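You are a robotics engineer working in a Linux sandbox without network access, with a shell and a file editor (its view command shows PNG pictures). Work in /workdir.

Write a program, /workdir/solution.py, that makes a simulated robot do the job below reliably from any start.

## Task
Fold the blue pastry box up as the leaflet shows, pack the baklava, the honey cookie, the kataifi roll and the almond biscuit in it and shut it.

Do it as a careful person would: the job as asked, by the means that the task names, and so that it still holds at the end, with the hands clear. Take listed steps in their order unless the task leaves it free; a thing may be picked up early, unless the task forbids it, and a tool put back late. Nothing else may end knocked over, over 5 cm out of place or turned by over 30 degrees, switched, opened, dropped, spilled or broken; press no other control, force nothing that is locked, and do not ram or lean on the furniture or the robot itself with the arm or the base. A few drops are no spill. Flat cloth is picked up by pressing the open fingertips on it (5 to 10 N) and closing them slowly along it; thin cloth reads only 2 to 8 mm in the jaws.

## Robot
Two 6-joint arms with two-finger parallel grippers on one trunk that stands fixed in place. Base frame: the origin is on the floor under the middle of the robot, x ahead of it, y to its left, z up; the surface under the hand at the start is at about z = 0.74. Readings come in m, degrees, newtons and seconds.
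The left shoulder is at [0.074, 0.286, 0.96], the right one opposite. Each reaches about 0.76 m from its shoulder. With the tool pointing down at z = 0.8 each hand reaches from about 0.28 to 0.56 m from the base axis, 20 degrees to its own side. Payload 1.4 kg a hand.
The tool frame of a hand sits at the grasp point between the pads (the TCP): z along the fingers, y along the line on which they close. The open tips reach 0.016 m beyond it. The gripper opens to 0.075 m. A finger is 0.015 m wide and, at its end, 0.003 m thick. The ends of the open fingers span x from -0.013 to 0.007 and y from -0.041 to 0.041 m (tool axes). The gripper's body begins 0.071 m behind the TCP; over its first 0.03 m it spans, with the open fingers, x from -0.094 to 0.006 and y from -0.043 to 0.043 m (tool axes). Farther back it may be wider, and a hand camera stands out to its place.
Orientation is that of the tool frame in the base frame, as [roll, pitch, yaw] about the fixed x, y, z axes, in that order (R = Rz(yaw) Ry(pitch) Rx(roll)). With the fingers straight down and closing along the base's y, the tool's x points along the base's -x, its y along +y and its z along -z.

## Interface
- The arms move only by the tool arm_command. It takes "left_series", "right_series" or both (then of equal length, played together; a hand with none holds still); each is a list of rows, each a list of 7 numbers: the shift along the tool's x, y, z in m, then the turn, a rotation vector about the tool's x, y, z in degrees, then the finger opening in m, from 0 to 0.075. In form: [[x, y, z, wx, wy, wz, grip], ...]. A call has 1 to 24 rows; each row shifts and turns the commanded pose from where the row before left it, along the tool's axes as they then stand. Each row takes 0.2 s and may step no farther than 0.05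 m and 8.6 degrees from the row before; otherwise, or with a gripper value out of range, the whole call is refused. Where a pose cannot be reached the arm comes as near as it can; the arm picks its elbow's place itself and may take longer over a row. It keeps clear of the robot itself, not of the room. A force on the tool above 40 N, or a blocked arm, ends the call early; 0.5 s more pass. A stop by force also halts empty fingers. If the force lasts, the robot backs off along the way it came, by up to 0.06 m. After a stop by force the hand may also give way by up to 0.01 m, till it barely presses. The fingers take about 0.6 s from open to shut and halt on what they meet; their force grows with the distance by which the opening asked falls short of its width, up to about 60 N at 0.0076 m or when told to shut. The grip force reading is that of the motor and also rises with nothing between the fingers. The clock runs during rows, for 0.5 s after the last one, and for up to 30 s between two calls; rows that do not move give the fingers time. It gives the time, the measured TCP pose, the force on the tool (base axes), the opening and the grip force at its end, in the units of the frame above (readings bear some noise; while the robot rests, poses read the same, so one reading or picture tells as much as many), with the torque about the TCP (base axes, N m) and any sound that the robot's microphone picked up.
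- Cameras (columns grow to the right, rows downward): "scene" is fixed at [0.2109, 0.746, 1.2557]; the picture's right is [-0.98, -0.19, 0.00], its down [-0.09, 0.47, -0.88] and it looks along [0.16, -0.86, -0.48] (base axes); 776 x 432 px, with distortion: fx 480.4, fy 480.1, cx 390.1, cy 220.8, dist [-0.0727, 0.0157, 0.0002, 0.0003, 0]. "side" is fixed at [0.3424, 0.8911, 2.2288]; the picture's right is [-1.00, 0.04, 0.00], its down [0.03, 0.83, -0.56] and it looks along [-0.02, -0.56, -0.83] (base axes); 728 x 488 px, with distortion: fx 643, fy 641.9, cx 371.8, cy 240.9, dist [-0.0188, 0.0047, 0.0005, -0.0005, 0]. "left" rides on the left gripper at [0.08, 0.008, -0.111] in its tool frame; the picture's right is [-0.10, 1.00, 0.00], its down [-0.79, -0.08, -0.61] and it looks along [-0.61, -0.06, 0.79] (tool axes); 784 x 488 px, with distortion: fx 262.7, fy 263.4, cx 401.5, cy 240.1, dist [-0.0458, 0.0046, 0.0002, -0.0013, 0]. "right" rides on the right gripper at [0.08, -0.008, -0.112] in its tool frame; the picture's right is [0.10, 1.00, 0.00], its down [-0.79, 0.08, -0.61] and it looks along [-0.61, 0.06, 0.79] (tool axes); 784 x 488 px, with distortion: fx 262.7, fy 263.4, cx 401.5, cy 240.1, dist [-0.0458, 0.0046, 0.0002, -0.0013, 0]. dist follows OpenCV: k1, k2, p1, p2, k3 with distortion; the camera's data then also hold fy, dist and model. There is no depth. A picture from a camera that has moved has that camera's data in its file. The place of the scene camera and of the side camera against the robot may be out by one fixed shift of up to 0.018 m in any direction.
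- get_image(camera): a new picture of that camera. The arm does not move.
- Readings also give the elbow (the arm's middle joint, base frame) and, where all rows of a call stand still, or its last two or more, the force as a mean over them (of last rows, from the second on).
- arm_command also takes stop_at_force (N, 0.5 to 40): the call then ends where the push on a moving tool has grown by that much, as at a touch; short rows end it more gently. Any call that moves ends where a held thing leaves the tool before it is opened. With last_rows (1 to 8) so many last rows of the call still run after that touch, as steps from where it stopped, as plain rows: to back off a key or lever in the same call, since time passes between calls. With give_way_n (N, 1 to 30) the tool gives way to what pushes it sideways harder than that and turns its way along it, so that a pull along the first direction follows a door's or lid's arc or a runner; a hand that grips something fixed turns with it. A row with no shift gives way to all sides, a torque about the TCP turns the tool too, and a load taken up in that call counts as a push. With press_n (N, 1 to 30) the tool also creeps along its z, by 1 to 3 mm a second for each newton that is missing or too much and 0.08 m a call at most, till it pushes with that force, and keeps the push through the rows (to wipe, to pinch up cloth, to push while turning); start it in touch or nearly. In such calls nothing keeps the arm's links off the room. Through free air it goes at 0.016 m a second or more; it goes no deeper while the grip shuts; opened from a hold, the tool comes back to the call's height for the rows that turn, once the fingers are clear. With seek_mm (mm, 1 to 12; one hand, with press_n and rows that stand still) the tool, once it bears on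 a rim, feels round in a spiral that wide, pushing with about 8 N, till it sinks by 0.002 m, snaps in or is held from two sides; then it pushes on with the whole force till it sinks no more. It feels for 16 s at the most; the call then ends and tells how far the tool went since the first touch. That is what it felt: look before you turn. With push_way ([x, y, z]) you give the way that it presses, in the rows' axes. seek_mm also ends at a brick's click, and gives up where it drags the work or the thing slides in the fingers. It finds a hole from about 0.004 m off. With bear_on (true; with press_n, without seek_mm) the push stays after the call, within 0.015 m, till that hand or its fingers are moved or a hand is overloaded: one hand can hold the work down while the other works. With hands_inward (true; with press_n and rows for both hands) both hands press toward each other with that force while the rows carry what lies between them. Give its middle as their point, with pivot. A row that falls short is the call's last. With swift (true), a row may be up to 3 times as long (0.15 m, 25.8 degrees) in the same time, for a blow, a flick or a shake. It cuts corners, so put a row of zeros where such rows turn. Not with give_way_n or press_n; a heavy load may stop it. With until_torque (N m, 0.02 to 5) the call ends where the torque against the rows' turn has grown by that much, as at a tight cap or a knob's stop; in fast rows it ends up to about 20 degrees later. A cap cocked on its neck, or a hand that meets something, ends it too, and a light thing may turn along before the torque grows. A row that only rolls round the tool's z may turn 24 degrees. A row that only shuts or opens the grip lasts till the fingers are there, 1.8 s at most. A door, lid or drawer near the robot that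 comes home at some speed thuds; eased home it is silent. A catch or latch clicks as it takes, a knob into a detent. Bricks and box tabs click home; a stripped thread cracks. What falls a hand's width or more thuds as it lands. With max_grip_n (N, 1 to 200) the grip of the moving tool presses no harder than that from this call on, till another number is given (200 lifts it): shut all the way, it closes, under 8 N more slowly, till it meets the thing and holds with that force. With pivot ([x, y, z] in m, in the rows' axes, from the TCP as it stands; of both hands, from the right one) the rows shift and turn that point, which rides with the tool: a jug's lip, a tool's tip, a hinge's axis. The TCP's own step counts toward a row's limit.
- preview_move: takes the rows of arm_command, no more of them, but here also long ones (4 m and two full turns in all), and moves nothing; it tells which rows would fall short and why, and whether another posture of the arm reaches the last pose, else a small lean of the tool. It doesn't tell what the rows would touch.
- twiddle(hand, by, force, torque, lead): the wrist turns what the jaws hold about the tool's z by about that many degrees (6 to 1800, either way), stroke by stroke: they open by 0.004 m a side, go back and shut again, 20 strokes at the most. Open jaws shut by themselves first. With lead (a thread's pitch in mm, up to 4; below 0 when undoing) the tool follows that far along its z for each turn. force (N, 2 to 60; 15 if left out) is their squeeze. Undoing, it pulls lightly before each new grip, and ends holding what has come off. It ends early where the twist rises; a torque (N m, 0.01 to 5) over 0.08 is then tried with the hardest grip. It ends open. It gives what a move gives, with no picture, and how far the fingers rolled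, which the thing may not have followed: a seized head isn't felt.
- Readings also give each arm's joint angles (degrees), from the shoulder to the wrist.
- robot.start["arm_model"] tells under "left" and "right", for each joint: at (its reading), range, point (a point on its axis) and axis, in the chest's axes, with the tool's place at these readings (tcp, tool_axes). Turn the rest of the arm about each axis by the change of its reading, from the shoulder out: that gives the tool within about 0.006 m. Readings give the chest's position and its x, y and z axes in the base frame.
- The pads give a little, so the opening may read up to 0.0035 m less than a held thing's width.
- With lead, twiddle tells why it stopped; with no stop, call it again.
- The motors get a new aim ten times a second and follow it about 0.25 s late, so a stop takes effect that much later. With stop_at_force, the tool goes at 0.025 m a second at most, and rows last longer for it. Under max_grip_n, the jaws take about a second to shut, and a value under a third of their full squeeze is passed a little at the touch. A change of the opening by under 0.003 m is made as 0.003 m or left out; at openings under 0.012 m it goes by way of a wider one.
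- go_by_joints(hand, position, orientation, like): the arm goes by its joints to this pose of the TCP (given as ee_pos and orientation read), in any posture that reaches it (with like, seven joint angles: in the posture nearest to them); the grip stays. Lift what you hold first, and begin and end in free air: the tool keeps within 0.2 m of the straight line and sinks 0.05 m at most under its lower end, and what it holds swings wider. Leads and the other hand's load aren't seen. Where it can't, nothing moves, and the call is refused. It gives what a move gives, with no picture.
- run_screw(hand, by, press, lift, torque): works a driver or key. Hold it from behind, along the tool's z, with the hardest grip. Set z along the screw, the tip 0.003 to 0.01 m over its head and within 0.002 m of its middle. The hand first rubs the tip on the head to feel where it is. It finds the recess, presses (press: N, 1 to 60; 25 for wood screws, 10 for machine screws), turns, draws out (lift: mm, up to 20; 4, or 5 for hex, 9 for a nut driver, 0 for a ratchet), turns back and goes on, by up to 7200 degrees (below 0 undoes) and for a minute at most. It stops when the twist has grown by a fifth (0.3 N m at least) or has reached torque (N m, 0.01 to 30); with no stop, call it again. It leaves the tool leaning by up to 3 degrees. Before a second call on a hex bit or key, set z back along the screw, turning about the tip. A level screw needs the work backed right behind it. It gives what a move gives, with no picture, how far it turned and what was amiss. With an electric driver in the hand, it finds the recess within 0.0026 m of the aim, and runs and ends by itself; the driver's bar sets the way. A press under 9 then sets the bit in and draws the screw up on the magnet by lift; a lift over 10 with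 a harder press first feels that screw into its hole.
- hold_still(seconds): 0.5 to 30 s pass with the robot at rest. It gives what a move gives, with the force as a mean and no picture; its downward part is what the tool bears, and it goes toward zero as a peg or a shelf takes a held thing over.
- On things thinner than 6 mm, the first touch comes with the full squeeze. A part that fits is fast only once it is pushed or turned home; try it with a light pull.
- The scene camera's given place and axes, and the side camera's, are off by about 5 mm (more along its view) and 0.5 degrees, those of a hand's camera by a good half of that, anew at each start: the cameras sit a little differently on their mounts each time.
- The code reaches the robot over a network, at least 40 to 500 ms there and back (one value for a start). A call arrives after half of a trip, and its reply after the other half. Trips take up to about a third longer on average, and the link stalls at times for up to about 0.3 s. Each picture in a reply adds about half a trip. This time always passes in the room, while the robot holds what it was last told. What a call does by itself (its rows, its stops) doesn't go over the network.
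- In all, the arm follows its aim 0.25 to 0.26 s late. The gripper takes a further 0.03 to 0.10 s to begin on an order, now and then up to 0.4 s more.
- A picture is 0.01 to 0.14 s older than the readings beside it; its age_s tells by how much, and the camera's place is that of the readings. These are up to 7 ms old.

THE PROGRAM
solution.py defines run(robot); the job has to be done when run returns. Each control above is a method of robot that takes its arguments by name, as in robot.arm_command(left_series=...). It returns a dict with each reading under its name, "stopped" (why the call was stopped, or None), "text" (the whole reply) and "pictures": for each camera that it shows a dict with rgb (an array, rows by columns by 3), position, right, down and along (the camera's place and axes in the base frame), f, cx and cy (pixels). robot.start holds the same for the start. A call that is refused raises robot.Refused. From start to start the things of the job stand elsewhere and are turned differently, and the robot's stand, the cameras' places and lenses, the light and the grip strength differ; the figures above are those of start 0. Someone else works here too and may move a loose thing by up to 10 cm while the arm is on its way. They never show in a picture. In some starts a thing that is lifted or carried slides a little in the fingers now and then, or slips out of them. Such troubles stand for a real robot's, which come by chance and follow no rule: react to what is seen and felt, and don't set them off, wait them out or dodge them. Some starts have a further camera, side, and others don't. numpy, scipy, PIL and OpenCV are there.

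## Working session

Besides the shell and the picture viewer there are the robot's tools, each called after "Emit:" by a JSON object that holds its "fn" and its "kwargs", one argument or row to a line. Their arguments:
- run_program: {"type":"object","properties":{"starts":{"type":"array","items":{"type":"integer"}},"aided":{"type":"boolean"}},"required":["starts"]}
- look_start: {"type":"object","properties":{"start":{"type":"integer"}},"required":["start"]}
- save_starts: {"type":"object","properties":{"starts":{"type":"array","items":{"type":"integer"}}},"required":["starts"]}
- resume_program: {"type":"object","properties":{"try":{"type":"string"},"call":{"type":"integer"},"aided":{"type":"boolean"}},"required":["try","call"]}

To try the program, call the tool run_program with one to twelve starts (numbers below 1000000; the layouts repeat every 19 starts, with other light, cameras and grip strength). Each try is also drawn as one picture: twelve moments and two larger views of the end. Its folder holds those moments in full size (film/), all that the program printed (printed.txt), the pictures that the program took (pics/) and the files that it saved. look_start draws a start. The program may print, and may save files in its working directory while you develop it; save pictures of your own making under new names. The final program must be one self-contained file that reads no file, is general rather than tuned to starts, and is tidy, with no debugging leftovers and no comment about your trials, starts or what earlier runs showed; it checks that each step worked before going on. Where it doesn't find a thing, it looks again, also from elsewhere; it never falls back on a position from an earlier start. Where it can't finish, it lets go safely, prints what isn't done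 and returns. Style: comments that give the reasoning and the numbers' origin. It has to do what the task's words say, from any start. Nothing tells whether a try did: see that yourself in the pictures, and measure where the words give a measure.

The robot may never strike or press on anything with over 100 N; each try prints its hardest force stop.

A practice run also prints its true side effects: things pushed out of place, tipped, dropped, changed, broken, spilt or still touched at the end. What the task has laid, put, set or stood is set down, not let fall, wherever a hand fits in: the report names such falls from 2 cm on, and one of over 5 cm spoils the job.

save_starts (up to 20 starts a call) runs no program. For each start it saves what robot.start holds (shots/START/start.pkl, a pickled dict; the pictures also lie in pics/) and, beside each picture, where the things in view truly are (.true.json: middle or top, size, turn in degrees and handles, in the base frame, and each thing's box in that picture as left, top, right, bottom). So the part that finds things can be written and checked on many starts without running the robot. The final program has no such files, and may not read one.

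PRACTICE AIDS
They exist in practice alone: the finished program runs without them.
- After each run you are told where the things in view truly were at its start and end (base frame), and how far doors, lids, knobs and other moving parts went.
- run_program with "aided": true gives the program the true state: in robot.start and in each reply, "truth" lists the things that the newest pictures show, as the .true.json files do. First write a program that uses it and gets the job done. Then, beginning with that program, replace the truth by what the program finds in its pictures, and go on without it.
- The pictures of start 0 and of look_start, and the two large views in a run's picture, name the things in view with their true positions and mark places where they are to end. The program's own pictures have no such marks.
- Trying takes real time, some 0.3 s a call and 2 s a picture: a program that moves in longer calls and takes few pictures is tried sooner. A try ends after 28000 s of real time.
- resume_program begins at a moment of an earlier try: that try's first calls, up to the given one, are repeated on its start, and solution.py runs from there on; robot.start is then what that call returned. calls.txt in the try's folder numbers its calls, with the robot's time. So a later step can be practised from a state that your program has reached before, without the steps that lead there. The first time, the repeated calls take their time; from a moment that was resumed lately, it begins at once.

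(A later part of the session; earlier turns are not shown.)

```bash
cd /workdir/src; wc -l p[0-9]_*.py; cat p6_pastries.py; cat p7_pack.py
```

```text
   418 p1_arms.py
   327 p2_carton.py
   165 p3_survey.py
   241 p4_bench.py
   397 p5_folds.py
    81 p6_pastries.py
   243 p7_pack.py
  1872 total


# ---------------------------------------------------------------- pastries

PIXEL = 0.002                           # of the maps in which pastries are sought
FOOD_LEVEL = 0.018                      # halfway up what shows above the paper case


class Pastry:
    """A pastry's foot, the direction of its long side, and how plainly it was seen."""

    def __init__(self, place, yaw, contrast, colours):
        self.place, self.yaw, self.contrast = place, yaw, contrast
        self.paleness, self.brightness, self.redness = colours[0], colours[1], colours[3] / max(colours[2], 0.1)
        self.doubted = self.packed = False

    def distance(self, other):
        return np.linalg.norm((self.place - other.place)[:2])


def square(half):
    side = np.arange(-int(half / PIXEL), int(half / PIXEL) + 1) * PIXEL
    return np.stack(np.meshgrid(side, side, indexing='ij'), -1)


def oval(points, yaw, length, width):
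    """Which points lie in a box with rounded corners about the origin."""
    return (abs(points @ rot(Z, yaw)[:2, :2] / [length / 2, width / 2]) ** 3).sum(-1) < 1


def least_warm(views, points):
    """Each point's colours in the view where it is least warm (the wood's warmth being 1,
    unseen points' 9). That removes glare, and warm things at other levels."""
    layers = []
    for view in views:
        view.locate()
        colours, pixels = view.colours(), view.project(points)
        colours[..., 2:] /= np.median(colours[is_wood(colours), 2]) if is_wood(colours).any() else 90
        layers.append(sample(cv2.GaussianBlur(colours, (0, 0), 0.8), pixels))
        clear = 1 - cv2.dilate(view.own_hand(), np.ones((17, 17))).astype(np.float32)
        layers[-1][sample(clear, pixels) < 0.99, 2] = 9
    layers = np.array(layers)
    return np.take_along_axis(layers, layers[..., 2:3].argmin(0)[None], 0)[0]


def pastry_scores(warmth, yaw):
    """By how much a pastry-sized core is warmer than what is on each side of it: its
    case with the dark gap inside, or else the dish."""
    def mean(part):
        return cv2.filter2D(warmth, -1, (part / part.sum()).astype(np.float32))

    near = square(0.037)
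    along, across = np.moveaxis(near @ rot(Z, yaw)[:2, :2], 2, 0)
    sector = (np.degrees(np.arctan2(1.7 * across, along)) + 30) % 360 // 60
    core, *rims = [oval(near, yaw, 0.04 + more, 0.017 + more) for more in (0, 0.012, 0.02, 0.029)]
    around = [np.minimum(*[mean(outer & ~inner & (sector == i)) for inner, outer in zip(rims, rims[1:])])
              for i in range(6)]
    return np.minimum(mean(core & (along > 0)), mean(core & (along < 0))) - np.sort(around, 0)[-2:].mean(0)


def find_pastries(views, middle, reach):
    """The pastries within reach of a point at their foot's level, the plainest first."""
    cells = square(reach + 0.04)
    colours = least_warm(views, middle + np.dstack([cells, np.full(cells.shape[:2], FOOD_LEVEL)]))
    seen = colours[..., 2] < 9
    warmth = np.where(seen, np.clip(colours[..., 2], 0, 1), 0.5).astype(np.float32)
    scores = np.array([pastry_scores(warmth, yaw) for yaw in range(0, 180, 10)])
    best, found = scores.max(0) * seen * (abs(cells) < reach).all(2), []
    while best.max() > 0.15:
        cell = np.unravel_index(best.argmax(), best.shape)
        at, yaw = cells[cell], 10 * scores.argmax(0)[cell]
        level = np.median(warmth[oval(cells - at, yaw, 0.04, 0.017)]) - 0.5 * best[cell]
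        for _ in range(3):
            blob = oval(cells - at, yaw, 0.062, 0.038) & (warmth > level)
            at, (x, y) = cells[blob].mean(0), np.linalg.eigh(np.cov(cells[blob].T))[1][:, 1]
            yaw = np.degrees(np.arctan2(y, x))
        # A strip of bare table between two things goes on beyond a pastry's size.
        leak = (warmth > level)[oval(cells - at, yaw, 0.072, 0.048) & ~oval(cells - at, yaw, 0.064, 0.04)].mean()
        found.append(Pastry(middle + [*at, 0], yaw, best[cell] * (1 - min(leak, 0.7)), np.median(colours[blob], 0)))
        best[oval(cells - at, yaw, 0.09, 0.06) | oval(cells - cells[cell], 0, 0.02, 0.02)] = 0
    return sorted(found, key=lambda pastry: -pastry.contrast)


# ------------------------------------------------------- packing and shutting

PASTRIES = ['baklava', 'honey cookie', 'kataifi roll', 'almond biscuit']
DISH = np.array([0.19, 0.125])          # along and across the line through its two pastries
DISH_LEVEL = 0.005                      # a dish's well, above the table
GRIP_LEVEL = 0.018                      # the pads above a pastry's foot: the tips then clear the dish
SOFT_GRIP = 4                           # food dents from 7 N on

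# Each hand's places (u, v) in the box. The row is staggered, so that a finger never
# has to go into the 7 mm between two pastries. The further two are the other hand's.
SLOTS = [(0.022, 0.02), (0.061, -0.014), (-0.022, 0.02), (-0.061, -0.014)]

# Balls that cover a hand behind its fingers: their middles in tool axes, and radii.
HULL = np.array([(0.09, 0, -0.12, 0.028), (0.04, 0, -0.125, 0.02), (-0.044, 0, -0.12, 0.035), (-0.044, 0, -0.19, 0.04)]
                + [(x, y, -0.07, 0.02) for x in (-0.08, -0.005) for y in (-0.035, 0.035)])


class Packer(Folder):
    """Finds the pastries, sets them in the box and shuts it."""

    def __init__(self, robot):
        super().__init__(robot)
        self.pastries, self.filled, self.fixtures = {}, [], None

    def list_pastries(self):
        """Takes the four plainest on both sides of the box, and tells them by colour."""
        views, level = self.overview, self.carton.place[2] + DISH_LEVEL
        for out in (0.34, 0.42, None):
            found = sorted((pastry for side in (1, -1) for pastry in find_pastries(
                [view for view in views if view.arm.side == side], np.array([0.44, -0.39 * side, level]), 0.26)),
                key=lambda pastry: -pastry.contrast)[:4]
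            if len(found) == 4 and found[3].contrast > 0.27:
                break
            if not out:
                raise Trouble('there are not four pastries in sight')
            views = self.views([(0.33, out, 0.2, (0, 0, 0)), (0.43, out, 0.19, (55, 10, 0)), (0.47, out, 0.19, (-25, 15, 0))])
        rims = GRID[(self.table.room < 0) & (self.table.room > -1.5 * CELL) & (GRID[..., 0] > 0.2)]
        self.fixtures = rims[cdist(rims, [pastry.place[:2] for pastry in found]).min(1) > 0.11]    # not the dishes
        for index, mark in ((3, 'paleness'), (1, 'redness'), (0, 'brightness'), (2, 'contrast')):
            self.pastries[PASTRIES[index]] = found.pop(np.argmax([getattr(pastry, mark) for pastry in found]))

    def hazard(self, ways):
        """Zero if these waypoints keep clear of joint limits, the robot's trunk and
        shoulder, the carton, and things that may be tall; else the more, the worse."""
        path, margin = trace(ways[0].arm, ways)
        balls = np.vstack([way.tcp() + HULL[:, :3] @ way.turn.T for way, _ in path])
        (x, y, z), radii = balls.T, np.tile(HULL[:, 3], len(path))
        room = np.minimum(np.hypot(x - 0.074, abs(y) - 0.286) - 0.06,
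                          cdist(balls, self.carton.place + self.carton.edges() @ self.carton.axes.T).min(1)) - radii
        room = np.r_[room, [0.004 + trunk_room(guard_balls(*way.arm.chain(q)[:2])) for way, q in path]]
        beside = cdist(balls[:, :2], self.fixtures).min(1, initial=1) + 0.25 * (z - self.carton.place[2]) - radii
        return 0.2 * max(2 - margin, 0) + 300 * max(0.008 - room.min(), 0) + np.clip(20 * (0.015 - beside.min()), 0, 0.6)

    def seek(self, hand, pastry):
        """Looks for a pastry from three sides, up to 13 cm around its last place.
        Tells whether it has moved."""
        x, out, views = pastry.place[0], np.clip(-hand.side * pastry.place[1], 0.1, 0.44), []
        self.move(hand.raised(0.15))
        for yaw in (-30, 15, 65):
            poses = [hand.over_table(max(x - short, 0.3), out, 0.17, (yaw, pitch, 0))
                     for short, pitch in ((0, 0), (0.04, 8), (0.08, 20), (0.14, 25), (0.2, 25), (-0.06, -12))]
            self.move(poses[np.argmin([self.hazard([pose]) + 0.1 * i for i, pose in enumerate(poses)])])
            views.append(View(self.rig, hand.arm))
        others = [other for other in self.pastries.values() if other is not pastry]
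        found = [seen for seen in find_pastries(views, pastry.place, 0.13)
                 if min(map(seen.distance, others)) > 0.02 and abs(seen.paleness - pastry.paleness) < 0.12]
        if not found:
            raise Trouble('a pastry is not to be seen')
        moved, pastry.place, pastry.yaw = pastry.distance(found[0]) > 0.007, found[0].place, found[0].yaw
        return moved

    def plan_grip(self, hand, pastry):
        """The waypoints beside the box, above the pastry and on its long sides, and the
        hand's pitch. The jaws turn a pastry that lies up to 25 degrees askew in them."""
        u = ((pastry.place - self.carton.place) @ self.carton.axes)[0]
        level = self.carton.place[2] + (0.063 if abs(u) > 0.17 else 0.09)      # over its neighbour, or over the walls
        near = [(other.place - pastry.place + along * rot(Z, other.yaw) @ U) @ rot(Z, pastry.yaw)
                for other in self.pastries.values() if other is not pastry for along in (-0.012, 0, 0.012)]
        # The neighbour is 16 mm thick about those points, and a finger needs 8 mm.
        gap = np.clip(2 * (min([abs(y) for x, y, _ in near if abs(x) < 0.03] + [1]) - 0.024), 0.044, 0.056)
        plans = []
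        for yaw, twist, pitch in itertools.product((0, 180), (0, -25, 25), (28, 20, 36, 10, 0)):
            grip = Way(hand.arm, pastry.place + GRIP_LEVEL * Z, tool(pastry.yaw + yaw + twist, pitch), gap, spot=PAD, rows=2)
            ways = [hand.way((0.17, -0.015, level - self.carton.place[2]), lean(0, max(pitch, 22)), gap, spot=PAD),
                    grip.but(point=np.r_[grip.point[:2], level], rows=1), grip]
            plans.append((self.hazard(ways[1:]) + 0.025 * (abs(twist) + abs(pitch - 28)), ways, pitch))
        return min(plans, key=lambda plan: plan[0])[1:]

    def reach_for(self, hand, pastry):
        """Brings the open hand above the pastry and sees that it is still there. That last
        look is along the pastry, so it can only better the aim sideways."""
        for attempt in range(4):
            settled = pastry.doubted and not self.seek(hand, pastry) and attempt > 0
            pastry.doubted = True
            self.move(hand.way((0.19, -0.015, 0.13), lean(0, 25), 0.056, spot=PAD))
            (beside, above, grip), pitch = self.plan_grip(hand, pastry)
            self.move(above.but(point=above.point + 0.02 * Z), above)
            for seen in find_pastries([View(self.rig, hand.arm)], pastry.place, 0.025)[:1]:
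                if seen.distance(pastry) < 0.011:
                    across = grip.turn[:, 1]
                    grip.point, settled = grip.point + 0.7 * across * (across @ (seen.place - pastry.place)), True
            if settled:
                return beside, above, grip, pitch
        raise Trouble('the pastry does not stay where it is seen')

    def pack(self, name):
        """Carries a pastry low over the table, should it slip, and sets it down in the box."""
        pastry = self.pastries[name]
        hand = self.hands[1 if pastry.place[1] < self.carton.place[1] else -1]
        arm, (u, v) = hand.arm, next((u, v) for u, v in SLOTS if (hand.side * u, v) not in self.filled)
        beside, above, grip, pitch = self.reach_for(hand, pastry)
        self.move(grip.but(point=grip.point + 0.012 * Z, rows=1), grip, max_grip_n=SOFT_GRIP)
        self.move(grip.but(gap=0, rows=1), grip.but(gap=0))
        for _ in range(5):              # so softly, the jaws may take seconds to shut
            width = arm.width
            self.wait(0.6)
            if arm.width > width - 0.001 and width < 0.043:
                break

        def over(z, share=1, rows=1):   # the hand leans away from the lid, and a little from the end wall
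            return hand.way((u, share * v, z), face(0, -4 * (u > 0.04), max(pitch, 22)), spot=PAD, rows=rows)

        # It is let go 3 mm above the floor, so as never to be pressed on it.
        down = 2 * HALF_CARD + GRIP_LEVEL + 0.003 + 0.024 * cos_sin(max(22 - pitch, 0))[1]
        above, beside, self.rig.carrying = above.but(gap=0), beside.but(gap=0), True
        try:
            for leg in ([], [above.but(rows=3)], [beside], [hand.way((0.15, -0.015, 0.092), lean(0, max(pitch, 22)), spot=PAD),
                                                            over(0.092, 0), over(0.06, 0.3), over(0.05), over(down, rows=4)]):
                if leg:
                    self.move(*leg)
                if not 0.02 < arm.width < 0.043:
                    raise Trouble('the %s is not in the fingers' % name)
        except Trouble:
            if 0.02 < arm.width < 0.043:
                self.move(hand.here(max(above.point[2] - arm.way.point[2], 0) * Z, gap=0), above, grip.but(gap=0, rows=3))
            raise
        finally:
            pastry.place[:2], self.rig.carrying = arm.way.point[:2], False
            gap = np.clip(arm.width + 0.007, 0.036, 0.075)
            self.move(hand.here(gap=gap), hand.here(gap=gap, rows=2), hand.here(0.03 * Z, gap=gap, rows=3))
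        self.move(hand.here((0, -0.02 - v, 0.04)), hand.way((u, -0.02, 0.15), lean(0, 10), 0.075))
        pastry.yaw = self.carton.yaw
        if any(seen.distance(pastry) < 0.016 for seen in find_pastries([View(self.rig, arm)], pastry.place, 0.025)):
            pastry.packed = True
            self.filled.append((hand.side * u, v))

    def shut_lid(self):
        """The right hand's rear finger swings the lid forward. Its front finger then bends
        the tuck flap in and steers it behind the front wall, and the rear one presses the
        lid home. The left hand holds the box by the top of its end wall."""
        right, left, half = self.right, self.left, 44

        def on_lid(lid, out, roll, push, gap=0.075, off=HALF_CARD, rise=0, rows=1):
            top = Panel('lid', 90, lid)
            return right.way(top.at(-0.01, out, -off) + rise * Z, face(90, roll, 30), gap, -1, push * top.inward, rows=rows)

        def on_tuck(lid, tuck, roll, share, play, out=0.032):
            """With the force that balances the moments of both creases."""
            top, flap = Panel('lid', 90, lid), Panel('tuck', 90, lid, tuck)
            point = flap.at(-0.01, out, -0.001)
            force = np.linalg.solve([np.cross(U, point - panel.origin)[1:] for panel in (top, flap)],
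                                    [0.07, share * np.interp(tuck, [55, 65, 108], [0, 0.022, 0.072])])
            gap = ((point - flap.origin) @ top.inward + play) / cos_sin(lid + roll)[0]
            return right.way(point, face(90, roll, 30), gap, 1, (0, *force))

        def on_end(rise, push=0, rows=1):       # the outer fingertip hooks over the wall's edge
            return left.way((0.0965, 0, 0.052 + rise), face(0, 35, 30), 0.005, 1, -push * Z, rows=rows)

        start = self.angles['lid']
        self.move(left.way((0.15, -0.04, 0.11), lean(45, 35), 0.02), left.way((0.12, 0, 0.09), face(0, 35, 30), 0.02),
                  on_end(0.014), right.way((0.12, 0, 0.22), lean(70, 30), 0.075))
        self.glance()
        self.move(on_end(0.006), on_end(0, rows=2), on_end(0, 3, 2), on_end(0, 9, 3))
        if self.rig.script is None and np.linalg.norm(left.arm.miss()) > 0.015:
            raise Trouble('the finger slid off the end wall')
        if start < 58:                  # beyond that, the tuck flap is in already
            self.move(on_lid(start, 0.095, -5, 0, off=0.022, rise=0.07), on_lid(start, 0.095, -5, 0, off=0.022))
            self.move(*[on_lid(lid, 0.09, np.interp(lid, [0, half], [-5, 18]), 0.9) for lid in steps(start, half, 9)],
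                      on_lid(half, 0.09, 18, 0.9, 0.043, rows=4), on_lid(half, 0.09, 18, 0.9, 0.043), max_grip_n=10)
            self.move(*[on_tuck(half, tuck, np.interp(tuck, [61, 115], [4, -20]), 1, 0.003) for tuck in steps(55, 115, 9)])
            self.move(*[on_tuck(lid, 115, np.interp(lid, [half, 66], [-20, -32]), 0.2, 0.001) for lid in steps(half, 62, 6)])
            self.move(on_tuck(66, 115, -32, 0.2, 0.001), on_tuck(71, 112, -28, 0.2, 0.001, 0.028))
        else:
            self.move(on_lid(start, 0.078, -8, 0, 0.05, rise=0.04))
        self.move(on_lid(73, 0.078, -8, 1, 0.036, rows=3), on_lid(82, 0.078, 0, 1.5, 0.05, rows=3),
                  on_lid(90, 0.078, 0, 2, 0.05, rows=2), on_lid(90, 0.078, 0, 5, 0.05, rows=2))
        self.wait(3)
        self.angles.update({'lid': 89, 'tuck': 90, 'left wing': 90, 'right wing': 90})

    def hover(self):
        """Where packing takes the hands nearest to the trunk."""
        self.move(*[hand.way((0.061, -0.014, 0.02), lean(0, 36), spot=PAD) for hand in self.hands.values()])

    def jobs(self):
        packing = [Step('pack the ' + name, partial(self.pack, name), ((-10, 10), 0.43, 0), ['lid'],
                        lambda name=name: name in self.pastries and self.pastries[name].packed, self.hover)
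                   for name in PASTRIES]
        return self.folds() + packing + [Step('shut the lid', self.shut_lid, ((-10, 5), 0.42, 0), ['lid', 'tuck'],
                                              lambda: min(self.angles['lid'], self.angles['tuck'] + 5) > 84)]

    def free_blank(self):
        """A dish may stand on the blank's edge and would ride along with it. A fingertip then
        holds that dish on its far side while the blank is drawn out by 5 cm."""
        carton = self.carton
        outline = np.vstack([carton.place + carton.edges() @ carton.axes.T, *carton.corners()])
        for one, other in itertools.combinations(self.pastries.values(), 2):
            middle, along = (one.place + other.place) / 2, (one.place - other.place) / one.distance(other)
            across, away = np.cross(Z, along), (carton.place - middle) * [1, 1, 0]
            if one.distance(other) < 0.1 and (abs((outline - middle) @ np.c_[along, across]) < DISH / 2).all(1).any():
                hand = self.hands[1 if away[1] > 0 else -1]
                hold = hand.over_table(0, 0, 0, (90, 12, 12)).but(
                    point=middle - 0.03 * np.sign(across @ away) * across, gap=0, force=-6 * Z, rows=2)
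                self.drag([Carton(carton.place + 0.01 * i * away / np.linalg.norm(away), carton.yaw) for i in range(6)], hold)
                return self.survey()

    def prepare(self, first):
        """Calibrates from high up, slides the blank to the first step's place, and calibrates
        there. The better calibration then places the pastries anew."""
        self.survey()
        self.list_pastries()
        self.free_blank()
        self.place(first.action, *first.reach)
        self.calibrate(LOW_POSES, self.carton.place[1], (0.006, 1.2))
        self.list_pastries()


def run(robot):
    packer = Packer(robot)
    left = packer.jobs()
    try:
        packer.with_free_hands(packer.prepare, left[0])
        while left:
            packer.attempt(left[0])
            left.pop(0)
        print('The box is folded, packed and shut.')
    except (Trouble, robot.Refused) as trouble:
        print('Gave up: %s. Not done: %s.' % (trouble, ', '.join(step.name for step in left)))
        try:
            packer.let_go()
        except (Trouble, robot.Refused) as trouble:
            print('The hands could not be lifted clear: %s.' % trouble)
```

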